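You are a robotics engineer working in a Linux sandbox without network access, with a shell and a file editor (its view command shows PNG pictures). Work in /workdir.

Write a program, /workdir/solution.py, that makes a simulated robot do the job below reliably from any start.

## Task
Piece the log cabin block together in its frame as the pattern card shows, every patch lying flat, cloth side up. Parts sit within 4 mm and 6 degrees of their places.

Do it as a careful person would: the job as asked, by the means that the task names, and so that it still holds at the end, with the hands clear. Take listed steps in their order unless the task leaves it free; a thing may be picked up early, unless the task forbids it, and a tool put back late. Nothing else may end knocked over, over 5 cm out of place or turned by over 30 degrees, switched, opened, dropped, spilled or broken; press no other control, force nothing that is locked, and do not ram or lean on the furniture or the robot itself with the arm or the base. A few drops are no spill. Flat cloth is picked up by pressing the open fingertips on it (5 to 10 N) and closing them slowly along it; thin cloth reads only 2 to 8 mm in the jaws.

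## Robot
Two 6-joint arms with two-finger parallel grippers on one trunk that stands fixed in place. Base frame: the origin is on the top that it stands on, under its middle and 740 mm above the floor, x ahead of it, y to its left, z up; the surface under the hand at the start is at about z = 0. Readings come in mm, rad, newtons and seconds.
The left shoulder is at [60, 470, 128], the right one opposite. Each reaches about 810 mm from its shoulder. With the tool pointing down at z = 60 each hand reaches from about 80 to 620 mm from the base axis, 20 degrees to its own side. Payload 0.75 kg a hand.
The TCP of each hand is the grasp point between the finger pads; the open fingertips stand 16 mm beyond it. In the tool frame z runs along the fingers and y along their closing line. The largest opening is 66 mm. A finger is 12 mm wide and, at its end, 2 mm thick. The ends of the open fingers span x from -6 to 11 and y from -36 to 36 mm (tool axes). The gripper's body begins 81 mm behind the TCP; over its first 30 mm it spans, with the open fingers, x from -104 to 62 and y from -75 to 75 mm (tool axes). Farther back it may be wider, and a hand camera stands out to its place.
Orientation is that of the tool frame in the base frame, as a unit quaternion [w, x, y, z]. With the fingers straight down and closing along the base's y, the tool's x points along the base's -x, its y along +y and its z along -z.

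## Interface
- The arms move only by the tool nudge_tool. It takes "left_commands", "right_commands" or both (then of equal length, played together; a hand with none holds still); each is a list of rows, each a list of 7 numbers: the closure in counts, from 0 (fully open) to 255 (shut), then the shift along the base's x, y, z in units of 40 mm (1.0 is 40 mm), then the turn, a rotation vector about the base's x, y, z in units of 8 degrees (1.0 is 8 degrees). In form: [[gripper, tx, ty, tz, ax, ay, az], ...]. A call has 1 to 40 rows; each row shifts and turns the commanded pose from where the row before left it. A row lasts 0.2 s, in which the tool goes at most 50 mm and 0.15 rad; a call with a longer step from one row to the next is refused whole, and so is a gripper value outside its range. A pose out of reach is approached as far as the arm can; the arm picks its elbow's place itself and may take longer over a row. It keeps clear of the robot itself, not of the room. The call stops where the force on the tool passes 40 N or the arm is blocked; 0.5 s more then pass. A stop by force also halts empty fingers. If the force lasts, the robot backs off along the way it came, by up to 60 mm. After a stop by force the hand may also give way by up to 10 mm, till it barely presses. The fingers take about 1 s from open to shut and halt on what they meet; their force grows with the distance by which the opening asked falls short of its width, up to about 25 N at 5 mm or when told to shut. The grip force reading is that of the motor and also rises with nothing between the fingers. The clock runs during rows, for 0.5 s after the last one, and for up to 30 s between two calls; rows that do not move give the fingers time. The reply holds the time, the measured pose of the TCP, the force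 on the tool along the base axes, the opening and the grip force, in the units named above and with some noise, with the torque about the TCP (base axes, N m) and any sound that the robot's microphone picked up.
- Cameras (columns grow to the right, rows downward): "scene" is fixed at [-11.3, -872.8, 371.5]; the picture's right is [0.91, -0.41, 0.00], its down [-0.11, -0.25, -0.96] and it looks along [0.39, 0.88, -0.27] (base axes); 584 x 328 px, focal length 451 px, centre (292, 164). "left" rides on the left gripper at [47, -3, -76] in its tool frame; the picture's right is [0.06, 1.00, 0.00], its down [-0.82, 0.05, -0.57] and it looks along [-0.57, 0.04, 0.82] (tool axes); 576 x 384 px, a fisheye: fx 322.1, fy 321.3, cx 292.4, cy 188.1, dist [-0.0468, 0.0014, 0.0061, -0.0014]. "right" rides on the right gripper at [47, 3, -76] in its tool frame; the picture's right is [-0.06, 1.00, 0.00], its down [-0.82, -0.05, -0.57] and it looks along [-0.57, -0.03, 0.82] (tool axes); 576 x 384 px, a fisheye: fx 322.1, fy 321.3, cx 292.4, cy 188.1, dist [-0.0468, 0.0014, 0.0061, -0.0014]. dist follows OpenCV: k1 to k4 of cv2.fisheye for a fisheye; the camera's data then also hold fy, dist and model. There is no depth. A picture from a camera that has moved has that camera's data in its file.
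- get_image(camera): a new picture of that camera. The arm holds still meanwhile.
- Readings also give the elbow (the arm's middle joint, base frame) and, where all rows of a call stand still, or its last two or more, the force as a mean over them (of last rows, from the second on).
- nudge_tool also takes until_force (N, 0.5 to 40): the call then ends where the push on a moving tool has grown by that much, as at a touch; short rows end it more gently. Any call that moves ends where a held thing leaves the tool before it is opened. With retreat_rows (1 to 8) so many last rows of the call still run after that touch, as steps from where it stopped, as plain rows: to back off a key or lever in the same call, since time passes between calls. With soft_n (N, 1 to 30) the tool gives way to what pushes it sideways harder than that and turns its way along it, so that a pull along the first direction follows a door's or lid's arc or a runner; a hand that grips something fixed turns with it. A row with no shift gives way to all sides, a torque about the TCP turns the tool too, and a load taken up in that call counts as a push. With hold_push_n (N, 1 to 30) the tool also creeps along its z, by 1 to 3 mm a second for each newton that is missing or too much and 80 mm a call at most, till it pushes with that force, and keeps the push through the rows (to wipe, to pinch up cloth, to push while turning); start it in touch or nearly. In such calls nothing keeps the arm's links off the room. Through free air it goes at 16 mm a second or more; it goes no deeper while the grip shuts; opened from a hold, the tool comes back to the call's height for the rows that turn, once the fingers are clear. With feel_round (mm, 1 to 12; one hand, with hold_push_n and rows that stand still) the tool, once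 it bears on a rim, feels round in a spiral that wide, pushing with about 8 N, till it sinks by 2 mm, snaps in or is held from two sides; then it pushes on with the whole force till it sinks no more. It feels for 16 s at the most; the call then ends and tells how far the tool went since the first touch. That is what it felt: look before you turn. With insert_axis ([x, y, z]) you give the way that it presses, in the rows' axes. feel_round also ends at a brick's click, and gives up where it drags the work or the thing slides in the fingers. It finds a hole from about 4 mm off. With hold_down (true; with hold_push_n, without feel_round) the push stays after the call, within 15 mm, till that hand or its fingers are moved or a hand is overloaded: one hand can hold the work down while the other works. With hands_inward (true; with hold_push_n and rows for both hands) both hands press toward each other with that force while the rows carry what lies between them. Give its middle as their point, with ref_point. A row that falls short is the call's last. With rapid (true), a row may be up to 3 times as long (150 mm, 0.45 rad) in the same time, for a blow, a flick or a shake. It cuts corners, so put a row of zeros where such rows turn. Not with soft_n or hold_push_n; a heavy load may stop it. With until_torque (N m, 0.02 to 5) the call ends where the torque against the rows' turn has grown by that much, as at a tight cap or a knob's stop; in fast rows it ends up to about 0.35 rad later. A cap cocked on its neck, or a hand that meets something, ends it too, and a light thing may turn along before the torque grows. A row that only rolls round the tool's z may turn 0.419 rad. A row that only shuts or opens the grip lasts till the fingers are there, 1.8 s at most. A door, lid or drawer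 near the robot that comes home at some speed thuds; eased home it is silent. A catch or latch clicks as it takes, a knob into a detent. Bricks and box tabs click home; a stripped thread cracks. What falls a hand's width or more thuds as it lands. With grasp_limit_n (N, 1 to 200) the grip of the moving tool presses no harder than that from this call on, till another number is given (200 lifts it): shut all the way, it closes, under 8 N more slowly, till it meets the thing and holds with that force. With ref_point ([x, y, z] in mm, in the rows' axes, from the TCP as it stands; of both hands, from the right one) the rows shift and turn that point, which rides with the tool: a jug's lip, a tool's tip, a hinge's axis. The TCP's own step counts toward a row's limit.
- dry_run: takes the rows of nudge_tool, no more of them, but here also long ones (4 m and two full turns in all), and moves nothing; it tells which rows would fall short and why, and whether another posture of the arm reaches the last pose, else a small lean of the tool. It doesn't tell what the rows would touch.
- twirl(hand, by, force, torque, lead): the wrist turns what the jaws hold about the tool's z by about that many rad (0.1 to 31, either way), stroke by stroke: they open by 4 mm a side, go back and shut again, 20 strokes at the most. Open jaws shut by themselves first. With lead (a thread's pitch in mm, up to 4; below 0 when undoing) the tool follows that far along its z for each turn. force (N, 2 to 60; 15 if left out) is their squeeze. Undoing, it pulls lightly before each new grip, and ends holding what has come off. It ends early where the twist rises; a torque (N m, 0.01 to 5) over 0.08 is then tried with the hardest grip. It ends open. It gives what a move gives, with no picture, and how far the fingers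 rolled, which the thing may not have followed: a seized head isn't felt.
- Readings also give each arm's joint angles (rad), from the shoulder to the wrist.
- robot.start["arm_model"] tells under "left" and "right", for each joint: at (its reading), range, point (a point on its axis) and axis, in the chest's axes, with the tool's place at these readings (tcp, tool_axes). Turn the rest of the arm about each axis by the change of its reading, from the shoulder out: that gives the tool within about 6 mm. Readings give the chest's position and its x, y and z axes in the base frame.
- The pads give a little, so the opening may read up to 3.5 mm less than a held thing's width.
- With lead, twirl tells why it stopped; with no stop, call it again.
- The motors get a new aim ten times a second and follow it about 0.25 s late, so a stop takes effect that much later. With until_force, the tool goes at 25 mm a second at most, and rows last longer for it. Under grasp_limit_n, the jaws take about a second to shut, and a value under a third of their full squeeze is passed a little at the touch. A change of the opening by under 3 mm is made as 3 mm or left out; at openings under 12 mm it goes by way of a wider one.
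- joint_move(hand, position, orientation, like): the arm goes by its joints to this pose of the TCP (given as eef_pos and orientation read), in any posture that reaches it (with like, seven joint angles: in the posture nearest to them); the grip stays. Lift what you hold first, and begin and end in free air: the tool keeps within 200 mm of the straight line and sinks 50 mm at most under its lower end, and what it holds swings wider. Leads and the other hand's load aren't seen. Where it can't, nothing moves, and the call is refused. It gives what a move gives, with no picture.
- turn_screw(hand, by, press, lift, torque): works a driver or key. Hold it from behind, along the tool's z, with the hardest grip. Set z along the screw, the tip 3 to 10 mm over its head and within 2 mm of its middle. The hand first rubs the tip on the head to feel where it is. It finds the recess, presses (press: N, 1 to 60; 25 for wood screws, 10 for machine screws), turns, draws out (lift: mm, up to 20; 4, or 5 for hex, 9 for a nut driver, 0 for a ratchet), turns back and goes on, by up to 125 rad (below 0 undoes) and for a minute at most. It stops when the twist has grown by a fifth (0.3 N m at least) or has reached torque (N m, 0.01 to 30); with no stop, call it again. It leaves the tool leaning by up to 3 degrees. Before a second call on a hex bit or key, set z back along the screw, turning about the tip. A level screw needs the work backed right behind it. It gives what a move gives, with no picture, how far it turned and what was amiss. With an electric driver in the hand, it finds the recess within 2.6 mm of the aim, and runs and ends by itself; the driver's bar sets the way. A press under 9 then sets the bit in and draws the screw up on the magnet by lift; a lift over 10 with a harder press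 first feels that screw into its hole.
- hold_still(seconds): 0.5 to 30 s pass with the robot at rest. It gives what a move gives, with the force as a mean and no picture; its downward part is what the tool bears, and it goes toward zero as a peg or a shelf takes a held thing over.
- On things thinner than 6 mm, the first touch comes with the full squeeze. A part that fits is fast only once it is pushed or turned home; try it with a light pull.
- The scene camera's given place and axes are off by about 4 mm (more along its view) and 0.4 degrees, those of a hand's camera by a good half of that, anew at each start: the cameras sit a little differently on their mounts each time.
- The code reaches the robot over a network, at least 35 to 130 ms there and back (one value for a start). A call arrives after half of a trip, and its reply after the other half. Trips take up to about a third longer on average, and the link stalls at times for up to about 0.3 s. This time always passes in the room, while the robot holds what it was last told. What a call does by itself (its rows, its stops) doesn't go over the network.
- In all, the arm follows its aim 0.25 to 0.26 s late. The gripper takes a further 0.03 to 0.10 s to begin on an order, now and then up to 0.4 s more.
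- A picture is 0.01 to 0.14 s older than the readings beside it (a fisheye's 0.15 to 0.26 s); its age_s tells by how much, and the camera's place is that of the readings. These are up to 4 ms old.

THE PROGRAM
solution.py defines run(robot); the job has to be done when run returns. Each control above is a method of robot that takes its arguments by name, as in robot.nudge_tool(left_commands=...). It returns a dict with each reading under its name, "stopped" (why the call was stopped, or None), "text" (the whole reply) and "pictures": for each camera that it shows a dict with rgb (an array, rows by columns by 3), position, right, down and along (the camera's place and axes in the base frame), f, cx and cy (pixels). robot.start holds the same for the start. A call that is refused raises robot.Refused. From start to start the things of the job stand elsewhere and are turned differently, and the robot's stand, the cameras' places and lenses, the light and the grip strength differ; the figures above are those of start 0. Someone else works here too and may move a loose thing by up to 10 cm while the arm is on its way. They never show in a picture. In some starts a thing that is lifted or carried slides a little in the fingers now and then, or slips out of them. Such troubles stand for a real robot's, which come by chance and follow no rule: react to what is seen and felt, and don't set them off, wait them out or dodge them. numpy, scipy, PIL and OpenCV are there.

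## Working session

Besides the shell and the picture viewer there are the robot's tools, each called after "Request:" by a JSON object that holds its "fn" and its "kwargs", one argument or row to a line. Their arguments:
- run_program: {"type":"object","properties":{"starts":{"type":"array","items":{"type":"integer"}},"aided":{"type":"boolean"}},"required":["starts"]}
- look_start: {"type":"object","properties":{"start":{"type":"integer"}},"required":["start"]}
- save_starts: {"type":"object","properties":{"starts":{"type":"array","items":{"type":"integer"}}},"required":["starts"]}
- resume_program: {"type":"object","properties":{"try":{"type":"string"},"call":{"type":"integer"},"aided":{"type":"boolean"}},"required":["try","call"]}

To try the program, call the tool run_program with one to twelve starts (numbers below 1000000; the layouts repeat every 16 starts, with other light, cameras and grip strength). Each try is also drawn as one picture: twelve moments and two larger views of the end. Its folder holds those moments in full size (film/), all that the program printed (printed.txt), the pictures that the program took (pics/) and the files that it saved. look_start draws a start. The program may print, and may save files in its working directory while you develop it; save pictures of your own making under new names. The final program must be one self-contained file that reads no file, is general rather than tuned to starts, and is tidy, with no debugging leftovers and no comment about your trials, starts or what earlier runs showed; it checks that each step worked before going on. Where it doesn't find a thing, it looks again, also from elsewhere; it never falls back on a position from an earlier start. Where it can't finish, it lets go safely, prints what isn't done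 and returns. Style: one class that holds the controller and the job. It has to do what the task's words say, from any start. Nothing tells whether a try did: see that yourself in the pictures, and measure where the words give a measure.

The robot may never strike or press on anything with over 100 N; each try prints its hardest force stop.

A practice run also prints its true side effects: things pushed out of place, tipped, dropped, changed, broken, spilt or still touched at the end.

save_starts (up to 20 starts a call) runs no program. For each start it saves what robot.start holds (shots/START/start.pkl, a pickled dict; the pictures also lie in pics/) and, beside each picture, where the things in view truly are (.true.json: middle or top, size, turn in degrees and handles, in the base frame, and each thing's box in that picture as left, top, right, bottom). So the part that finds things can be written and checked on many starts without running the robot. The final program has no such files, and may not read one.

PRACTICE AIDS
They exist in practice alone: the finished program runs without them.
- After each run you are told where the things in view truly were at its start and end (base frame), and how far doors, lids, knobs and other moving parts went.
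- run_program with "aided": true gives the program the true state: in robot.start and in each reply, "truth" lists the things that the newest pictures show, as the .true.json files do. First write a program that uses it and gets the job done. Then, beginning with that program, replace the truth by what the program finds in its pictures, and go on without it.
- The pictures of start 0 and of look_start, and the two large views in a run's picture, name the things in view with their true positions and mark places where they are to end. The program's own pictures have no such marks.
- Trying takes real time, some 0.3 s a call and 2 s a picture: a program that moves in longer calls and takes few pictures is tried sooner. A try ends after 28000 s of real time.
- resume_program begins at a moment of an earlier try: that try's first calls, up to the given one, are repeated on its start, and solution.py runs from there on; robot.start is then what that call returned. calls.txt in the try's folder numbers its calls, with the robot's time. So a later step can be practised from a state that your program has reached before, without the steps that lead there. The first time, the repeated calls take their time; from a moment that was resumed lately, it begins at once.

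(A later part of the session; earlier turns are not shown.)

```bash
cd /workdir/src; cat a_head.py b_arm.py
```

```text
"""Piece a log cabin block together in its frame, as the pattern card shows.

Every picture of a hand camera is matched against a box model of the frame and
the patches. One Kalman filter learns from it where these lie and how each arm's
readings are off. The patches are laid from the outer round inward, each
measured in the hand, let into its slot and checked there.
Lengths are in mm, angles in rad, and a pose is a pair (position, axes).
"""
import itertools
import time
from contextlib import contextmanager, suppress
from functools import lru_cache
from types import SimpleNamespace

import cv2
import numpy as np
from scipy.ndimage import gaussian_filter1d
from scipy.spatial.transform import Rotation

# The block: each patch's length in cells and its colour relative to the table's.
PITCH, WIDTH, THICK, BACKING = 28.0, 27.0, 18.0, 3.0
CLOTHS = {
    "red": (1, (0.97, 0.36, 0.42)), "cream": (1, (1.27, 1.33, 1.36)),
    "yellow": (2, (1.20, 1.11, 0.48)), "green": (2, (0.46, 0.82, 0.60)),
    "teal": (3, (0.31, 0.78, 0.95)), "pink": (3, (1.23, 0.93, 1.22)),
    "white": (4, (1.31, 1.45, 1.72)), "blue": (4, (0.33, 0.52, 1.06)),
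    "purple": (5, (0.56, 0.41, 0.98)), "orange": (5, (1.30, 0.95, 0.57)),
    "beige": (6, (1.07, 1.01, 0.92)), "brown": (6, (0.60, 0.46, 0.43)),
    "black": (7, (0.33, 0.35, 0.43)),
}
TABLE_COLOUR, PAPER_COLOUR = (1.0, 1.0, 1.0), (1.38, 1.44, 1.62)
RIM_COLOUR, FLOOR_COLOUR, WOOD_COLOUR = (0.56, 0.46, 0.42), (0.96, 0.91, 0.80), (1.05, 0.98, 0.87)
SIDE_TONE, SHADE = 0.73, 0.68           # a box's sides are this much darker, and upright faces again
BEVEL = np.array([0.2, 0.15, 1.3])      # by this much a box looks smaller than it is
INNER, OUTER, FLOOR = 99.0, 117.0, 8.0  # the frame's half widths and its floor's height
BRACKET = (55.0, 140.0)                 # its corner brackets lie between these half widths
FOOT, TABLE_REACH = 110.0, 680.0        # the radius of an arm's foot; how far aside patches are sought

# The card: half its size, its slope, and the middle and cell size of its drawing.
CARD_HALF, CARD_SLOPE = np.array([151.0, 210.0, 1.0]), np.radians(62)
DRAWING_AT, DRAWING_CELL = np.array([4.0, -72.0]), 34.4

# The hand, in tool axes. Finger outlines are given from the pad's face outward.
FULL_OPENING = 65.9
TIP = np.array([4.0, 0.0, 15.7])
TIP_EDGES = np.array([[(12.8, 7.1, -1.4), (9.0, 0.85, 15.65)], [(9.0, 0, 15.65), (-1.1, 0, 15.65)],
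                      [(-1.1, 0, 15.65), (-4.5, 0, -4.35)]])
FINGER = np.array([(9, 0, 16), (22, 25, -35), (29, 21, -48), (28, 27, -52), (20, 32, -56),
                   (0, 70, -60), (-40, 70, -70), (-40, 0, -70), (-14, 0, -50), (-1.1, 0, 16)])
HAND_BODY = np.array([*itertools.product((-22, 22), range(-77, 78, 22), (-72, -100)),     # the fingers' rail
                      *itertools.product(range(-108, -20, 21), (-24, 24), (-97, -142)),  # the bracket
                      *itertools.product((42, 62), (-10, 10), (-74, -97)),               # the camera
                      *itertools.product((-42, 0, 42), (-42, 0, 42), (-150, -200))], float)
HAND_HULL = np.array([*HAND_BODY, *itertools.product((-6, 11), (-36, 36), (16,)),
                      *itertools.product((-28, 28), (-60, 60), (-50,))])
DOWN = np.diag([-1.0, 1.0, -1.0])
GAZES = np.array([(-0.47, 0, 0.883), (-0.26, 0, 0.966)])  # lines of sight between and before the fingertips

# An arm: its joints among the readings, their give (rad per N m) and their friction (rad).
JOINTS = [0, 1, 3, 4, 5, 6]
GIVE = np.array([0, 2.2, 3.3, 20, 20, 0]) * 1e-3
FRICTION = np.array([2.8, 0.5, 0.5, 2.2, 3.5, 2.4]) * 1e-3
FRICTION_PER_LOAD = np.array([0, 1.8, 1.8, 0, 0, 0]) * 1e-3
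STOP_SCATTER = np.array([1.5, 2.5, 4, 2.5, 4, 3]) * 1e-3

# What the filter learns about an arm, and how far each figure may be off at first.
OFFSETS, MOUNT, BASE, LINKS, LOCAL = (slice(0, 6), slice(6, 12), slice(12, 18), slice(18, 20),
                                      slice(20, 26))
ARM_DOUBT = np.array([0.02, 0.02, 0.02, 0.04, 0.04, 0.05, 2, 2, 2.5, 0.005, 0.005, 0.005,
                      5, 4, 2, 0.007, 0.007, 0.002, 2, 2, 0.6, 0.6, 0.5, 0.002, 0.002, 0.002])
AS_READ = np.zeros(len(ARM_DOUBT))

GRAIN, SPAN = PITCH / 10, 320           # a picture laid out on a plane: pixel size and side
GRIP_DEPTH = 8.0                        # how far the fingertips reach down a patch's sides
ROLL = np.radians(52)                   # how far the hand tilts a patch to roll it over
CARRY_HEIGHT = 55.0                     # nothing travels lower than this
OUTWARD = (0.0, 1.8, 2.0, 1.3)          # each round lies this far out, to leave room in the middle
STATIONS = np.array([(x, side * y, THICK) for side in (-1, 1)
                     for x, y in ((480, 150), (500, 400), (320, 290), (220, 420), (170, 150))])

# How a patch may shift and turn, in its own axes and per mm of doubt: lying flat, and held.
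RESTING = np.array([1, 1, 0.1, 0.002, 0.002, 0.03])
HELD = np.array([1, 0.2, 0.5, 0.005, 0.015, 0.005])


class Trouble(Exception):
    """A step did not work; the job may still go on in another way."""


@contextmanager
def reported():
    """Print a Trouble and go on."""
    try:
        yield
    except Trouble as trouble:
        print(trouble)


def by_cost(option):
    return option.cost


def turn(vector):
    return cv2.Rodrigues(np.asarray(vector, float))[0]


def turn_of(axes):
    return Rotation.from_matrix(axes).as_rotvec()


def about_y(angle):
    c, s = np.cos(angle), np.sin(angle)
    return np.array([[c, 0, s], [0, 1, 0], [-s, 0, c]])


def about_z(angle):
    c, s = np.cos(angle), np.sin(angle)
    return np.array([[c, -s, 0], [s, c, 0], [0, 0, 1]])


def yaw_of(axes):
    return np.arctan2(axes[1, 0], axes[0, 0])


def wrap(angle, period):
    return (angle + period / 2) % period - period / 2


def compose(a, b):
    return a[0] + a[1] @ b[0], a[1] @ b[1]


def invert(pose):
    return -pose[1].T @ pose[0], pose[1].T


def carry(pose, points):
    return pose[0] + points @ pose[1].T


def shifted(pose, twist):
    return pose[0] + twist[:3], turn(twist[3:]) @ pose[1]


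def raised(pose, height):
    return pose[0] + [0, 0, height], pose[1]


def spun(pose, angle):
    return pose[0], pose[1] @ about_z(angle)


def lying(patch, x, y, yaw, base=0.0):
    """The pose of a patch that lies flat at this height."""
    return np.array([x, y, base + patch.half[2]]), about_z(yaw)


def painted(colour):
    """The colours of a box's faces, in the order -x, +x, -y, +y, -z, +z."""
    return np.outer([SIDE_TONE] * 5 + [1], colour)


def shape(patch, up):
    """The box that a patch is with its "cloth", a "side" or its "wood" backing up."""
    section = (THICK, WIDTH) if up == "side" else (WIDTH, THICK)
    colours = painted(patch.cloth)
    colours[4] = WOOD_COLOUR
    colours = colours[{"cloth": [0, 1, 2, 3, 4, 5], "side": [0, 1, 4, 5, 3, 2], "wood": [0, 1, 3, 2, 5, 4]}[up]]
    return dict(up=up, half=np.array([patch.cells * PITCH - 1, *section]) / 2, colours=colours,
                bevel=BEVEL + [0, BACKING / 2 * (up == "side"), 0])


def twist_to(a, b):
    return np.r_[b[0] - a[0], turn_of(b[1] @ a[1].T)]


def twists(pose_of, values):
    """How a pose shifts and turns with each of the values it depends on."""
    base = pose_of(values)
    return np.array([twist_to(base, pose_of(values + 1e-5 * e)) for e in np.eye(len(values))]).T * 1e5


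def corners(half):
    return np.array(list(itertools.product((-1, 1), repeat=3))) * half


def tool_axes(yaw, lean):
    """Fingers down and closing across the yaw; a positive lean points them along it."""
    return about_z(yaw) @ about_y(-lean) @ DOWN


def heading_of(tool):
    return yaw_of(-tool[1])


def camera_of(picture):
    u, _, v = np.linalg.svd(np.array([picture["right"], picture["down"], picture["along"]]).T)
    return np.array(picture["position"], float), u @ v


def lens_stretch(lens, angle):
    return 1 + sum(k * angle ** (2 * i + 2) for i, k in enumerate(lens["dist"]))


def project(lens, camera, points):
    """The pixels at which a fisheye camera sees the points."""
    seen = (points - camera[0]) @ camera[1]
    radius = np.hypot(seen[..., 0], seen[..., 1]) + 1e-9
    angle = np.minimum(np.arctan2(radius, seen[..., 2]), 1.4)
    scale = angle * lens_stretch(lens, angle) / radius
    return seen[..., :2] * scale[..., None] * [lens["f"], lens["fy"]] + [lens["cx"], lens["cy"]]


def rays(lens, camera, pixels):
    flat = (pixels - [lens["cx"], lens["cy"]]) / [lens["f"], lens["fy"]]
    radius = angle = np.linalg.norm(flat, axis=-1, keepdims=True) + 1e-9
    for _ in range(5):
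        angle = radius / lens_stretch(lens, angle)
    return np.concatenate([flat / radius * np.sin(angle), np.cos(angle)], -1) @ camera[1].T


def cast(origin, directions, boxes):
    """For each ray the first box that it meets, on which face, and how far off."""
    axes, halves = np.array([b.pose[1] for b in boxes]), np.array([b.half for b in boxes])
    start = np.array([(origin - b.pose[0]) @ b.pose[1] for b in boxes])
    step = np.einsum("mji,nj->nmi", axes, directions) + 1e-12
    a, b = (-halves - start) / step, (halves - start) / step
    entries = np.minimum(a, b)
    entry = entries.max(-1)
    entry = np.where((entry > 0) & (entry < np.maximum(a, b).min(-1)), entry, 1e6)
    each, first = np.arange(len(directions)), entry.argmin(1)
    axis = entries[each, first].argmax(-1)
    return first, 2 * axis + (step[each, first, axis] < 0), entry[each, first]


def render(origin, directions, boxes):
    """What each ray should show."""
    first, face, distance = cast(origin, directions, boxes)
    return SimpleNamespace(first=first, face=face, distance=distance,
                           colours=np.array([box.colours for box in boxes])[first, face],
                           level=np.array([box.level for box in boxes])[first, face])


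def sample(image, pixels, **options):
    """The image's values at pixels given in an array of any shape."""
    at = pixels.reshape(len(pixels), -1, 2).astype(np.float32)
    values = cv2.remap(image, at[..., 0], at[..., 1], cv2.INTER_LINEAR, **options)
    return values.reshape(pixels.shape[:-1] + image.shape[2:])


def log_colour(colour):
    return np.log(colour + 10.0)


def colour_error(seen, due):
    """How two colours differ: in brightness, and (squared) in hue."""
    error = log_colour(seen) - log_colour(due)
    brightness = error.mean(-1)
    return brightness, ((error - brightness[..., None]) ** 2).sum(-1)


def unlikeness(seen, colour):
    """From 0 to 1: how little what is seen is like a colour, in dimmer or brighter light."""
    misfits = []
    for light in (0.6, 0.8, 1.0, 1.25):
        brightness, hue = colour_error(seen, np.minimum(light * colour, 255).astype(np.float32))
        misfits.append(hue / 0.07 ** 2 + (brightness / 0.15) ** 2 + (np.log(light) / 0.4) ** 2)
    return 1 - 1 / (1 + np.min(misfits, axis=0) / 4)


def moved_by(image, columns, rows=0):
    """The image with each pixel taken from so many columns and rows farther on."""
    return np.roll(image, (-rows, -columns), (0, 1))


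def turned(image, yaw):
    """A laid-out picture in axes turned by this yaw."""
    matrix = cv2.getRotationMatrix2D(((SPAN - 1) / 2,) * 2, float(np.degrees(yaw)), 1)
    return cv2.warpAffine(image.astype(np.float32), matrix, (SPAN, SPAN))


@lru_cache(None)
def edge_stretches(half):
    """A box's eight level edges in stretches of five points, clockwise, and the edge of each."""
    stretches, edges = [], []
    for edge, (axis, side, level) in enumerate(itertools.product((0, 1), (-1, 1), (-1, 1))):
        count, end = round(half[axis] / 4.5), side * (1 - 2 * axis) * (half[axis] - 1.5)
        points = np.zeros((count, 5, 3))
        points[..., axis] = np.linspace(-end, end, count * 5).reshape(-1, 5)
        points[..., 1 - axis], points[..., 2] = side * half[1 - axis], level * half[2]
        stretches.append(points)
        edges += [edge] * count
    return np.concatenate(stretches), np.array(edges)


def normals_of(pixels):
    along = pixels[:, -1] - pixels[:, 0]
    return along[:, ::-1] * [1, -1] / (np.linalg.norm(along, axis=1, keepdims=True) + 1e-9)


def colour_steps(image, hidden, pixels, due, shaded, reach):
    """Across each stretch: the offsets of colour steps, and how likely the inner colour ends there."""
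    offsets = np.arange(-reach - 3.0, reach + 4)
    points = np.concatenate([pixels, (pixels[:, 1:] + pixels[:, :-1]) / 2], 1)
    grid = points[:, :, None] + normals_of(pixels)[:, None, None] * offsets[:, None]
    covered = sample(hidden, grid[:, :5:2], borderValue=1).any(1)
    # Dark cloth has a pale print and pale cloth a dark one; these ranks leave the print out.
    ranked = np.sort(sample(image, grid, borderMode=cv2.BORDER_REPLICATE), 1)
    profile = np.where(due[0].min(1)[:, None, None] > 100, ranked[:, 4:7].mean(1), ranked[:, :3].mean(1))
    slope = np.linalg.norm(gaussian_filter1d(profile, 0.6, 1, order=1), axis=-1)
    before, here, after = slope[:, 2:-4], slope[:, 3:-3], slope[:, 4:-2]
    peak = (here > before) & (here >= after) & (here > 1.5) & ~covered[:, 1:-5] & ~covered[:, 5:-1]
    fraction = 0.5 * (before - after) / np.minimum(before + after - 2 * here, -1e-6)

    def strength(share, colours):
        return here ** 2 / (here ** 2 + (2 + share * np.linalg.norm(colours, axis=1, keepdims=True)) ** 2)

    inner, outer, slack = profile[:, 1:-5], profile[:, 5:-1], np.where(shaded, 1.6, 1)[..., None]
    light0, hue0 = colour_error(inner, due[0][:, None])
    light1, hue1 = colour_error(outer, due[1][:, None])
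    inside = (1 + (hue0 / 0.24 ** 2 + light0 ** 2) / slack[0] ** 2) ** -2
    outside = (1 + (hue1 / 0.4 ** 2 + ((light1 - light0) / 0.8) ** 2) / slack[1] ** 2) ** -2
    seam = np.clip(colour_error(inner, outer)[0] / 0.9, 0, 1) * ~shaded[0, :, None]
    likeness = peak * inside * np.maximum(strength(0.06, due[1] - due[0]) * np.maximum(outside, 0.15),
                                          strength(0.02, due[0]) * seam)
    return offsets[3:-3] + peak * fraction, likeness, ~covered[:, reach + 1:reach + 6].any(1)


def nearest_steps(offsets, likeness, spread):
    """The offset of the likely step near each stretch, and the trust in it."""
    weights = likeness * np.exp(-0.5 * (offsets / spread[:, None]) ** 2)
    total = weights.sum(1)
    return (weights * offsets).sum(1) / (total + 1e-12), total / (total + 0.08)


def log_cabin(quarter, sense):
    """The slots (x, y, yaw) of a log cabin block, from its middle round and round outward."""
    low, high, slots = np.zeros(2), np.zeros(2), [(0.0, 0.0, 0.0)]
    for strip in range(len(CLOTHS) - 1):
        side = (quarter + sense * strip) % 4
        axis, edge = side % 2, high if side < 2 else low
        edge[axis] += 1 if side < 2 else -1
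        middle = (low + high) / 2
        middle[axis] = edge[axis]
        slots.append((*(middle * PITCH), np.pi / 2 * (1 - axis)))
    return slots


def limb_points(arm, joints, errors):
    """The elbow, the wrist and the tool's pose at these joint readings."""
    q = (joints + errors[OFFSETS]) * arm.signs
    shoulder, base = shifted((arm.shoulder, np.eye(3)), errors[BASE])
    upper, fore = arm.links + errors[LINKS]
    waist = base @ about_z(q[0])
    forearm = waist @ about_y(q[1] + q[2])
    elbow = shoulder + upper * waist @ about_y(q[1] + arm.crook)[:, 2]
    wrist = elbow + fore * forearm[:, 2]
    axes = forearm @ about_z(q[3]) @ about_y(q[4]) @ about_z(q[5])
    return elbow, wrist, shifted((wrist + arm.hand * axes[:, 2], axes), errors[LOCAL])


def tool_pose(arm, joints, errors):
    return limb_points(arm, joints, errors)[2]


def camera_pose(arm, joints, errors):
    return compose(tool_pose(arm, joints, errors), shifted(arm.mount, errors[MOUNT]))


def joints_for(arm, pose):
    """The joint readings at which the tool truly has this pose; None if out of reach."""
    base = shifted((arm.shoulder, np.eye(3)), arm.errors[BASE])
    position, axes = compose(invert(base), shifted(pose, -arm.errors[LOCAL]))
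    upper, fore = arm.links + arm.errors[LINKS]
    wrist = position - arm.hand * axes[:, 2]
    span = np.linalg.norm(wrist)
    if not 130 < span < upper + fore - 8:
        return None
    waist = np.arctan2(wrist[1], wrist[0])
    lift = np.arccos(wrist[2] / span) - np.arccos((upper ** 2 + span ** 2 - fore ** 2) / (2 * upper * span))
    bend = np.arccos((span ** 2 - upper ** 2 - fore ** 2) / (2 * upper * fore))
    hand = (about_z(waist) @ about_y(lift + bend)).T @ axes
    joints = np.array([waist, lift - arm.crook, bend + arm.crook, np.arctan2(hand[1, 2], hand[0, 2]),
                       np.arccos(hand[2, 2]), np.arctan2(hand[2, 1], -hand[2, 0])])
    joints = joints * arm.signs - arm.errors[OFFSETS]
    inside = (joints > arm.limits[:, 0] + 0.07) & (joints < arm.limits[:, 1] - 0.07)
    return joints if inside.all() and joints[4] > 0.3 else None


def gravity_load(arm, joints):
    """The torque of the arm's own weight on each joint, in N m."""
    def energy(q):
        elbow, wrist, tool = limb_points(arm, q, AS_READ)
        return 9.81e-3 * (1.05 * elbow[2] + 0.85 * wrist[2] + 0.45 * tool[0][2])
    level = energy(joints)
    return np.array([level - energy(joints + 1e-4 * e) for e in np.eye(6)]) * 1e4


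class Quilter:
    """The controller and the job."""

    def __init__(self, robot):
        self.robot = robot
        self.arms = [self.new_arm(name, i) for i, name in enumerate(("left", "right"))]
        slots = (slice(i, i + 6) for i in itertools.count(2 * len(ARM_DOUBT), 6))
        self.frame = SimpleNamespace(name="frame", pose=None, holder=None, index=next(slots))
        self.patches = [
            SimpleNamespace(name=name, cells=cells, cloth=np.array(colour), pose=None, holder=None,
                            index=next(slots), slot=None, hints=[], roll_axis=np.zeros(3), unsure=False,
                            tries=0, drags=0)
            for name, (cells, colour) in CLOTHS.items()]
        for patch in self.patches:
            vars(patch).update(shape(patch, "cloth"))
        self.doubt = np.diag(np.r_[ARM_DOUBT, ARM_DOUBT, np.ones(6 + 6 * len(self.patches))] ** 2)
        self.card = self.active = None
        self.read(robot.start)
        for arm in self.arms:
            sagged = arm.joints - GIVE * gravity_load(arm, arm.joints)
            arm.aim, arm.last_look = tool_pose(arm, sagged, AS_READ), arm.joints
            arm.blind = self.finger_mask(arm, FULL_OPENING)

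    def new_arm(self, name, number):
        start = self.robot.start
        model = {key: np.array(value, float) for key, value in start["arm_model"][name].items()}
        shoulder, elbow, wrist = model["point"][[1, 3, 5]]
        upper, side = elbow - shoulder, np.sign(model["axis"][0, 2])
        ahead = np.cross(model["axis"][1], [0, 0, 1])
        return SimpleNamespace(
            name=name, signs=np.array([side, 1, 1, side, 1, side]), limits=model["range"][JOINTS],
            shoulder=shoulder + start["chest position"], hand=np.linalg.norm(model["tcp"] - wrist),
            links=np.linalg.norm([upper, wrist - elbow], axis=1),
            crook=np.arctan2(upper @ ahead, upper[2]) - model["at"][1],
            mount=compose(invert(self.read_pose(start, name)), camera_of(start["pictures"][name])),
            index=slice(number * len(ARM_DOUBT), (number + 1) * len(ARM_DOUBT)), errors=AS_READ.copy(),
            friction=np.ones(6), lag_doubt=np.diag([3, 3, 6, 0.01, 0.01, 0.01] + [0.25] * 6) ** 2,
            lens=start["pictures"][name], grip=0, load=None)

    # ------------------------------------------------------------------ moving

    @staticmethod
    def read_pose(reply, name):
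        axes = Rotation.from_quat(np.roll(reply[name + "_orientation"], -1)).as_matrix()
        return np.array(reply[name + "_eef_pos"], float), axes

    @staticmethod
    def refine_joints(arm, pose):
        """Sharpen the coarse joint readings with the tool's pose as it is read."""
        weights = np.array([10, 10, 10, 1200, 1200, 1200.0])
        slopes = twists(lambda q: tool_pose(arm, q, AS_READ), arm.joints) * weights[:, None]
        miss = twist_to(tool_pose(arm, arm.joints, AS_READ), pose) * weights
        arm.joints = arm.joints + np.linalg.solve(slopes.T @ slopes + 2000 ** 2 * np.eye(6), slopes.T @ miss)

    def read(self, reply):
        for arm in self.arms:
            arm.joints = np.array(reply[arm.name + "_joint angles"])[JOINTS]
            arm.opening = reply[arm.name + "_width"]
            self.refine_joints(arm, self.read_pose(reply, arm.name))

    def tool(self, arm):
        return tool_pose(arm, arm.joints, arm.errors)

    def play(self, arm, rows):
        """Run rows of nudge_tool; a stop or a patch that leaves the fingers is raised as Trouble."""
        for first in range(0, len(rows), 40):
            try:
                reply = self.robot.nudge_tool(**{arm.name + "_commands": rows[first:first + 40]})
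            except self.robot.Refused as refusal:
                raise Trouble(f"the {arm.name} arm's move is refused: {refusal}") from None
            self.read(reply)
            if reply["stopped"]:
                arm.aim = self.read_pose(reply, arm.name)
                arm.lag_doubt[:6, :6] += np.diag([3, 3, 4, 0.01, 0.01, 0.01]) ** 2
            if arm.load and arm.opening < THICK - 5:
                self.lose(arm.load, "slipped out of the fingers")
            if reply["stopped"]:
                raise Trouble(f"the {arm.name} arm {reply['stopped']}")

    @staticmethod
    def closure(opening):
        return round(255 * (1 - opening / FULL_OPENING))

    def set_opening(self, arm, opening):
        arm.grip = self.closure(opening)
        self.play(arm, [[arm.grip, 0, 0, 0, 0, 0, 0]])

    def follow(self, arm, path, learn=True):
        """Go through joint positions, aiming past each by the joints' sag and friction."""
        rows, start, last, push = [], arm.joints, arm.joints, np.zeros(6)
        for joints in path:
            load = gravity_load(arm, joints)
            push = np.clip(push + (joints - last) / 0.0007, -1, 1)
            drag = push * (FRICTION + FRICTION_PER_LOAD * np.abs(load))
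            order = joints - GIVE * load + drag * arm.friction
            aim = tool_pose(arm, order, AS_READ)
            step = twist_to(arm.aim, aim)
            count = 1 + int(max(np.linalg.norm(step[:3]) / 48, np.linalg.norm(step[3:]) / 0.145))
            rows += [[arm.grip, *(step / count / np.repeat([40, np.radians(8)], 3)).tolist()]] * count
            arm.aim, last = aim, joints
        self.play(arm, rows)
        if learn:
            stuck = (np.abs(push) == 1) & (np.abs(arm.joints - start) < 0.0004)
            self.learn_lag(arm, order, drag, arm.joints - last - 0.002 * push * stuck,
                           min(1.0, np.abs(last - start).max() / 0.5))

    @staticmethod
    def learn_lag(arm, order, drag, miss, far):
        """From where the joints came to rest, correct the commanded pose and their friction."""
        doubt = arm.lag_doubt
        doubt[:6, :6] += np.diag(np.repeat([0.4 + 1.5 * far, 0.001 + 0.003 * far], 3) ** 2)
        slopes = np.c_[np.linalg.inv(twists(lambda q: tool_pose(arm, q, AS_READ), order)), -np.diag(drag)]
        scatter = np.diag((STOP_SCATTER * (1 + far)) ** 2)
        sureness = np.linalg.inv(slopes @ doubt @ slopes.T + scatter)
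        gain = doubt @ slopes.T @ sureness
        change = gain @ miss / max(1, np.sqrt(miss @ sureness @ miss) / 4)
        arm.aim = shifted(arm.aim, change[:6])
        arm.friction = np.clip(arm.friction + change[6:], 0.4, 2.0)
        arm.lag_doubt = doubt - gain @ slopes @ doubt

    def hull(self, arm):
        """Points round the hand and what it holds, in tool axes."""
        if arm.load is None:
            return HAND_HULL
        return np.vstack([HAND_HULL, carry(arm.load.pose, corners(arm.load.half))])

    def room(self, arm, pose):
        """How far the hand at this pose keeps from the card, the trunk and the arms' feet."""
        points = carry(pose, self.hull(arm))
        if self.card is None:
            to_card = 470 + 0.5 * points[:, 2] - points[:, 0]
        else:
            x, y, z = carry(invert(self.card), points).T
            to_card = np.max([np.abs(y) - CARD_HALF[1] - 15, x - CARD_HALF[0] - 15, z], axis=0)
        posts = np.array([(0, 0)] + [other.shoulder[:2] for other in self.arms])
        to_posts = np.linalg.norm(points[:, None, :2] - posts, axis=-1) - 55
        return min(to_card.min(), to_posts.min())

    def strain(self, arm, pose, room):
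        """How awkward a pose is for the arm, if it can be had with this much room at all."""
        joints = joints_for(arm, raised(pose, 15))
        free = -np.inf if joints is None else self.room(arm, pose)
        if free < room:
            return np.inf
        excess = [(0.75 + arm.crook - joints[2]) / 0.3, (abs(joints[3]) - 1.0) / 0.5, (0.8 - joints[4]) / 0.3,
                  (abs(joints[5]) - 2.5) / 0.4, (30 - free) / 15]
        return np.square(np.maximum(excess, 0)).sum() + 0.02 * abs(joints[5])

    @staticmethod
    def within_reach(arm, pose):
        """Joints for this pose, or for the nearest one toward the arm's easy reach."""
        outward = np.r_[pose[0][:2] - arm.shoulder[:2], 0]
        outward *= np.sign(np.linalg.norm(outward) - 350) / np.linalg.norm(outward)
        for pull in range(0, 150, 4):
            joints = joints_for(arm, (pose[0] - pull * outward, pose[1]))
            if joints is not None:
                return joints
        raise Trouble(f"the {arm.name} arm cannot reach {pose[0].round()}")

    def glide(self, arm, pose, learn=True):
        """A short, nearly straight move."""
        goal = self.within_reach(arm, pose)
        count = 2 + int(np.linalg.norm(pose[0] - self.tool(arm)[0]) / 12)
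        count = max(count, int(np.abs(goal - arm.joints).max() / 0.08))
        self.follow(arm, np.linspace(arm.joints, goal, count + 1)[1:], learn)

    def settle(self, arm, pose, level=0.6, height=1.2, tries=6, learn=True):
        """Glide till the fingertips and what they hold are within these margins of the pose."""
        points = carry(arm.load.pose, corners(arm.load.half)) if arm.load else TIP[None]
        for attempt in range(tries + 1):
            miss = carry(pose, points) - carry(self.tool(arm), points)
            if np.abs(miss[:, :2]).max() < level and abs(miss[:, 2].mean()) < height:
                return True
            if attempt < tries:
                self.glide(arm, pose, learn)
        return False

    def land(self, arm, pose, level):
        """Settle at a pose from above; if something keeps the hand off it, that is Trouble."""
        if not (self.settle(arm, pose, level, 0.7, tries=3) or self.settle(arm, pose, 2 * level, 2.2, tries=2)):
            raise Trouble(f"the {arm.name} hand does not get down to {pose[0].round()}")

    def rise(self, arm):
        tool = self.tool(arm)
        low = carry(tool, self.hull(arm))[:, 2].min()
        if low < CARRY_HEIGHT - 10:
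            self.glide(arm, raised(tool, CARRY_HEIGHT - low))

    def route(self, arm, goal):
        """A way to the goal's joints that is no lower than its ends, with a detour where room is short."""
        hull, ends = self.hull(arm), [self.tool(arm), tool_pose(arm, goal, arm.errors)]
        lows = [carry(end, hull)[:, 2].min() for end in ends]
        distance, angle = np.linalg.norm(twist_to(*ends).reshape(2, 3), axis=1)
        stride, angle = 22 if arm.load else 30, max(angle, np.abs(goal - arm.joints).max())
        swing = max(distance, stride * angle / 0.1, 1)
        needed = min(15, *(self.room(arm, end) - 2 for end in ends))
        for detour, bearing in [(0, 0), *itertools.product(range(30, 300, 30), np.radians((180, 90, -90, 0)))]:
            legs = np.cumsum([0, detour, swing, detour])
            count = 3 + int(legs[-1] / stride)
            speeds = np.minimum(np.minimum(np.arange(1, count + 1), np.arange(count, 0, -1)), 3)
            path = []
            with suppress(Trouble):
                for gone in legs[-1] * np.cumsum(speeds)[:-1] / speeds.sum():
                    t, out = np.interp(gone, legs, (0, 0, 1, 1)), np.interp(gone, legs, (0, detour, detour, 0))
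                    position, axes = tool_pose(arm, arm.joints + t * (goal - arm.joints), arm.errors)
                    low = carry((position, axes), hull)[:, 2].min()
                    position[2] += max(0, np.interp(t, (0, 1), lows) - low)
                    aside = about_z(bearing + np.arctan2(*(position - arm.shoulder)[1::-1]))[:, 0]
                    path.append(self.within_reach(arm, (position + out * aside, axes)))
                if all(self.room(arm, tool_pose(arm, joints, arm.errors)) > needed for joints in path):
                    return path + [goal]
        raise Trouble(f"the {arm.name} arm finds no free way")

    def travel(self, arm, goal):
        """Swing to the goal's joints, high over the patches and clear of the card."""
        self.rise(arm)
        self.follow(arm, self.route(arm, goal))
        position = tool_pose(arm, goal, arm.errors)[0]
        if np.linalg.norm(self.tool(arm)[0] - position) > 20:
            arm.lag_doubt[:6, :6] += np.diag([20, 20, 20, 0.1, 0.1, 0.1]) ** 2
            raise Trouble(f"the {arm.name} arm fell short of {position.round()}")

    def park(self, arm):
        """Fold the arm back on its own side, high over the table."""
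        position = arm.shoulder + [240, 0, 130]
        if np.linalg.norm(self.tool(arm)[0] - position) > 40:
            self.travel(arm, self.within_reach(arm, (position, tool_axes(0, 0))))

    def take_turn(self, arm):
        for other in self.arms:
            if other is not arm:
                self.park(other)
        self.active = arm
```

```bash
cd /workdir/src; cat c_see.py
```

```text
    # ------------------------------------------------------------------ seeing

    def boxes(self, change=None):
        """The scene as coloured boxes, under a trial change of the filter's state."""
        def box(pose, half, colours, body=None, origin=None):
            upward = np.outer(pose[1][2], (-1, 1)).ravel()
            return SimpleNamespace(pose=pose, half=np.array(half), body=body, origin=origin, level=upward > 0.85,
                                   colours=colours * (SHADE + (1 - SHADE) * upward[:, None]))

        if change is None:
            change = np.zeros(len(self.doubt))
        scene = [box((np.array([0, 0, -5.0]), np.eye(3)), (3000, 3000, 5), painted(TABLE_COLOUR))]
        if self.card is not None:
            scene.append(box(self.card, CARD_HALF, painted(PAPER_COLOUR)))
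        if self.frame.pose is not None:
            frame = shifted(self.frame.pose, change[self.frame.index])
            for quarter in range(4):
                axes = about_z(quarter * np.pi / 2)
                rim = compose(frame, (axes @ [(INNER + OUTER) / 2, 0, THICK / 2], axes))
                half = np.array([(OUTER - INNER) / 2, OUTER, THICK / 2]) - BEVEL
                scene.append(box(rim, half, painted(RIM_COLOUR), self.frame, frame[0]))
            half = (INNER + 0.3, INNER + 0.3, FLOOR)
            scene.append(box(frame, half, painted(FLOOR_COLOUR), self.frame, frame[0]))
        for patch in self.patches:
            if patch.pose is not None:
                pose, arm = shifted(patch.pose, change[patch.index]), patch.holder
                if arm:
                    pose = compose(tool_pose(arm, arm.joints, arm.errors + change[arm.index]), pose)
                scene.append(box(pose, patch.half - patch.bevel, patch.colours, patch, pose[0]))
        return scene

    def put(self, body, pose, doubt):
        """Give a body a fresh pose, with the spread of each of its six figures."""
        body.pose = pose
        self.doubt[body.index] = self.doubt[:, body.index] = 0
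        self.loosen(body, doubt)

    def loosen(self, body, doubt):
        """Let a body shift and turn by this much more, along and about its own axes."""
        spread = np.kron(np.eye(2), body.pose[1]) * doubt
        self.doubt[body.index, body.index] += spread @ spread.T

    def pose_of(self, patch):
        return compose(self.tool(patch.holder), patch.pose) if patch.holder else patch.pose

    @staticmethod
    def forget(patch, place):
        """All that is known of a patch now is that it should lie near this place."""
        patch.hints, patch.pose = [SimpleNamespace(cost=0, place=place)], None
        if patch.holder:
            patch.holder.load = patch.holder = None

    def lose(self, patch, why):
        self.forget(patch, self.pose_of(patch)[0])
        raise Trouble(f"the {patch.name} patch {why}")

    def snap(self, arm):
        """A new picture from the arm's camera, with the fingers masked and the exposure."""
        time.sleep(0.2)
        picture = self.robot.get_image(camera=arm.name)["pictures"][arm.name]
        self.refine_joints(arm, compose(camera_of(picture), invert(arm.mount)))
        kept = np.exp(-np.abs(arm.joints - arm.last_look).sum() / 0.8 - 0.02)
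        local = slice(arm.index.start + LOCAL.start, arm.index.stop)
        arm.errors[LOCAL] *= kept
        self.doubt[local] *= kept
        self.doubt[:, local] *= kept
        self.doubt[local, local] += np.diag(ARM_DOUBT[LOCAL] ** 2 * (1 - kept ** 2))
        arm.last_look = arm.joints
        view = SimpleNamespace(arm=arm, lens=picture, joints=arm.joints, hidden=self.finger_mask(arm, arm.opening),
                               image=cv2.GaussianBlur(picture["rgb"].astype(np.float32), (0, 0), 0.6))
        pixels, camera = np.argwhere(view.hidden[::6, ::6] == 0)[:, ::-1] * 6.0, self.camera(view)
        due = render(camera[0], rays(picture, camera, pixels), self.boxes())
        near = due.distance < 1.8 * np.quantile(due.distance, 0.3)
        ratios = sample(view.image, pixels) / due.colours
        view.table = np.median(ratios[near & due.level] if (near & due.level).any() else ratios, axis=0)
        return view

    @staticmethod
    def finger_mask(arm, opening):
        lens = arm.lens
        rows, columns = np.indices(lens["rgb"].shape[:2])
        mask = (np.hypot(columns - lens["cx"], rows - lens["cy"]) > 335).astype(np.uint8)
        outline = np.linspace(FINGER, np.roll(FINGER, -1, 0), 8, axis=1).reshape(-1, 3)
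        for side in (-1, 1):
            points = (outline + [0, opening / 2, 0]) * [1, side, 1]
            pixels = project(lens, shifted(arm.mount, arm.errors[MOUNT]), points)
            cv2.fillPoly(mask, [pixels.round().astype(np.int32)], 1)
        return cv2.dilate(mask, np.ones((11, 11), np.uint8))

    @staticmethod
    def camera(view):
        return camera_pose(view.arm, view.joints, view.arm.errors)

    def find_fingertips(self, view):
        """Learn from the open fingertips' outline how the camera sits on the hand."""
        arm, spans = view.arm, np.linspace(0.15, 0.85, 20)
        edges = TIP_EDGES[:, :1] + spans[:, None] * (TIP_EDGES[:, 1:] - TIP_EDGES[:, :1])
        edges = edges.reshape(-1, 5, 3) + [0, arm.opening / 2, 0]
        points = np.concatenate([edges[:, ::-1], edges * [1, -1, 1]])
        due = np.array([np.tile(share * view.table, (len(points), 1)) for share in (0.2, 1)])
        mount, prior = np.zeros(6), np.diag(ARM_DOUBT[MOUNT] ** -2.0)
        for spread in (8, 5, 3, 2, 1.5, 1):
            camera = shifted(arm.mount, mount)
            pixels = project(view.lens, camera, points)
            offsets, likeness, _ = colour_steps(view.image, 0 * view.hidden, pixels, due,
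                                                np.ones(due.shape[:2], bool), 20)
            miss, trust = nearest_steps(offsets, likeness, np.full(len(points), spread))
            slopes = -self.edge_slopes(view, camera, points[:, 2], normals_of(pixels), camera[0])
            weighted = slopes.T * trust / spread ** 2
            sureness = weighted @ slopes + prior
            mount += np.linalg.solve(sureness, weighted @ miss - prior @ mount)
        if trust.mean() < 0.6:
            return False
        index = slice(arm.index.start + MOUNT.start, arm.index.start + MOUNT.stop)
        arm.errors[MOUNT], self.doubt[index, index] = mount, np.linalg.inv(sureness)
        return True

    @staticmethod
    def edge_slopes(view, camera, points, normals, origins):
        """How edge points move across their edges in the picture as their body shifts and turns."""
        steps = (project(view.lens, camera, points[:, None] + 0.01 * np.eye(3))
                 - project(view.lens, camera, points)[:, None])
        slopes = np.einsum("nic,nc->ni", steps, normals) / 0.01
        return np.c_[slopes, np.cross(points - origins, slopes)]

    def outline(self, view, camera, boxes):
        """The edge stretches in plain sight, with the colours due on their two sides."""
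        drawn = [(i, *edge_stretches(tuple(box.half))) for i, box in enumerate(boxes) if box.body]
        owner = np.concatenate([np.full(len(edges), i) for i, _, edges in drawn])
        edge = np.concatenate([edges for _, _, edges in drawn])
        local = np.concatenate([stretches[:, 2] for _, stretches, _ in drawn])
        points = np.concatenate([carry(boxes[i].pose, stretches) for i, stretches, _ in drawn])
        pixels = project(view.lens, camera, points)
        distance = np.linalg.norm(points[:, 2] - camera[0], axis=1)
        clear = cast(camera[0], (points[:, 2] - camera[0]) / distance[:, None], boxes)[2] > distance - 0.5
        sides = [render(camera[0], rays(view.lens, camera, pixels[:, 2] + side * normals_of(pixels)), boxes)
                 for side in (-1.5, 1.5)]
        due = np.minimum([side.colours * view.table for side in sides], 255)
        shaded = ~np.array([side.level for side in sides])
        contrast = np.linalg.norm(due[1] - due[0], axis=1)
        inside = ((pixels[:, 2] > 3) & (pixels[:, 2] < np.subtract(view.hidden.shape[::-1], 4))).all(1)
        keep = clear & inside & (contrast > 8) & (np.linalg.norm(pixels[:, 4] - pixels[:, 0], axis=1) > 3)
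        return SimpleNamespace(owner=owner[keep], edge=edge[keep], local=local[keep], pixels=pixels[keep],
                               due=due[:, keep], shaded=shaded[:, keep],
                               contrast=contrast[keep], normals=normals_of(pixels[keep]))

    def predict(self, view, outline, change, arm_twists):
        """How far the stretches have moved under a change of state, and their slopes to it."""
        arm, boxes = view.arm, self.boxes(change)
        camera = camera_pose(arm, view.joints, arm.errors + change[arm.index])
        owners = [boxes[i] for i in outline.owner]
        points = np.array([carry(box.pose, local) for box, local in zip(owners, outline.local)])
        moved = ((project(view.lens, camera, points) - outline.pixels[:, 2]) * outline.normals).sum(1)
        own = self.edge_slopes(view, camera, points, outline.normals, np.array([box.origin for box in owners]))
        slopes = np.zeros((len(points), len(change)))
        slopes[:, arm.index] = -np.c_[own[:, :3], np.cross(points - camera[0], own[:, :3])] @ arm_twists
        for i in np.unique(outline.owner):
            body, rows = boxes[i].body, outline.owner == i
            if body.holder:
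                slopes[rows, arm.index] = 0
                own[rows] = own[rows] @ np.kron(np.eye(2), self.tool(body.holder)[1])
            slopes[rows, body.index] = own[rows]
        return moved, slopes, np.linalg.norm(own[:, :3], axis=1)

    def match(self, view, frame_guess=None):
        """Fit the scene's edges to a picture, from coarse to fine; nothing is kept yet."""
        arm, change, unit = view.arm, np.zeros(len(self.doubt)), np.eye(len(self.doubt))
        if frame_guess is not None:
            change[self.frame.index] = frame_guess
        arm_twists = twists(lambda errors: camera_pose(arm, view.joints, errors), arm.errors)
        for stage in itertools.count(0 if frame_guess is None else 1):
            boxes, camera = self.boxes(change), camera_pose(arm, view.joints, arm.errors + change[arm.index])
            outline = self.outline(view, camera, boxes)
            if len(outline.owner) < 3:
                return SimpleNamespace(change=0 * change, doubt=self.doubt, support={}, share=0)
            _, slopes, scale = self.predict(view, outline, change, arm_twists)
            unsure = np.minimum(np.sqrt(((slopes @ self.doubt) * slopes).sum(1)), 24) * 0.55 ** stage
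            offsets, likeness, seen = colour_steps(view.image, view.hidden, outline.pixels, outline.due,
                                                   outline.shaded, int(2.5 * unsure.max()) + 5)
            bias = 0.25 ** 2 + (scale * np.where(outline.edge % 2, 0.25, 0.7)) ** 2
            edge = 8 * outline.owner + outline.edge
            for share in (1, 0.8, 0.65):
                moved, slopes, _ = self.predict(view, outline, change, arm_twists)
                spread = np.sqrt(0.8 + 2 * bias + (share * unsure) ** 2)
                miss, trust = nearest_steps(offsets - moved[:, None], likeness, spread)
                fellows = np.bincount(edge, trust)[edge]
                weighted = slopes.T * trust / (0.15 + bias * fellows / 2 + (share * unsure) ** 2)
                doubt = np.linalg.solve(unit + self.doubt @ weighted @ slopes, self.doubt)
                change = doubt @ (weighted @ (miss + slopes @ change))
            if stage and unsure.max() < 0.8:
                weights = seen * np.minimum(outline.contrast / 50, 1)
                return SimpleNamespace(change=change, doubt=(doubt + doubt.T) / 2,
                                       outline=outline, trust=trust, seen=seen, miss=miss, moved=moved,  # DEV
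                                       share=trust @ weights / (weights.sum() + 0.5),
                                       support=self.support(boxes, outline, trust, weights))

    @staticmethod
    def support(boxes, outline, trust, weights):
        """For each body in sight, the share that was found of each long side and each end."""
        names = np.array([boxes[i].body.name for i in outline.owner])
        support = {}
        for name in set(names[weights > 0]):
            sides = [weights * (names == name) * (outline.edge // 2 == side) for side in range(4)]
            support[name] = [side @ trust / side.sum() if side.sum() > 0.9 else None for side in sides]
        return support

    @staticmethod
    def confirms(fit, body, ends=True):
        """Whether a body's long sides and ends, so far as they are in sight, were found."""
        sides = fit.support.get(body.name, [])[:4 if ends else 2]
        pairs = [[share for share in pair if share is not None] for pair in (sides[:2], sides[2:])]
        return any(pairs) and all(max(pair) > 0.5 for pair in pairs if pair)

    def keep(self, fit):
        """Take a fit over as the filter's new state."""
        for arm in self.arms:
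            arm.errors = arm.errors + fit.change[arm.index]
        for body in [self.frame, *self.patches]:
            if body.pose is not None:
                body.pose = shifted(body.pose, fit.change[body.index])
        self.doubt = fit.doubt
        return fit

    def look(self, arm, patch=None, share=0.4):
        """Learn from a new picture and give its fit, if this share of its edges and the patch are found."""
        fit = self.match(self.snap(arm))
        return self.keep(fit) if fit.share > share and (patch is None or self.confirms(fit, patch)) else None

    def print_belies(self, view, patch):
        """Whether the print on a patch's top, or the lack of it, shows another face to be up."""
        along, across = (patch.half[:2] - (2, 5.5)).astype(int)
        top = np.dstack(np.meshgrid(range(-along, along + 1), range(-across, across + 1), patch.half[2] - BEVEL[2]))
        pixels = project(view.lens, self.camera(view), carry(patch.pose, top))
        colours = sample(view.image, pixels)
        spoilt = sample(view.hidden, pixels, borderValue=1) | (colours[..., 1] > 245)
        clear = cv2.dilate(spoilt, np.ones((3, 11), np.uint8), borderValue=1) == 0
        if clear.sum() < 60:
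            return False
        light = cv2.GaussianBlur(colours.mean(-1), (0, 0), 0.9)
        ripple = np.quantile(np.abs(light - cv2.blur(light, (9, 1)))[clear], 0.7)
        return ripple < 1.0 if patch.up == "cloth" else ripple > 1.5

    def face(self, arms, points, distance, heading=None, slant=0.2):
        """Turn one arm's camera on some points, as near as may be at this heading and slant from plumb."""
        points, choices = np.atleast_2d(points), []
        for arm, yaw, lean, share, gaze in itertools.product(
                arms, np.radians(range(0, 360, 15)), np.radians(range(-30, 50, 10)), (1, 0.8), GAZES[:len(points)]):
            axes = tool_axes(yaw, lean)
            pose = (points.mean(0) - axes @ (share * distance * gaze + arm.mount[0]), axes)
            joints = joints_for(arm, pose)
            if joints is not None and carry(pose, HAND_HULL)[:, 2].min() > CARRY_HEIGHT:
                pixels = project(arm.lens, compose(pose, arm.mount), points)
                cost = (3 * abs(np.arccos(-(axes @ gaze)[2]) - slant) + 2 * (1 - share)
                        + 0.5 * self.strain(arm, pose, 30) + 0.2 * np.abs(joints - arm.joints).max()
                        + (0 if heading is None else abs(wrap(yaw - heading, 2 * np.pi)))
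                        + 1.5 * (arm is not self.active) + 5 * sample(arm.blind, pixels, borderValue=1).mean())
                choices.append((cost, arm, joints))
        cost, arm, joints = min(choices, key=lambda choice: choice[0], default=(np.inf, None, None))
        if cost == np.inf:
            raise Trouble(f"no camera can face {points.mean(0).round()}")
        self.take_turn(arm)
        arm.grip = 0
        self.travel(arm, joints)
        return arm
```

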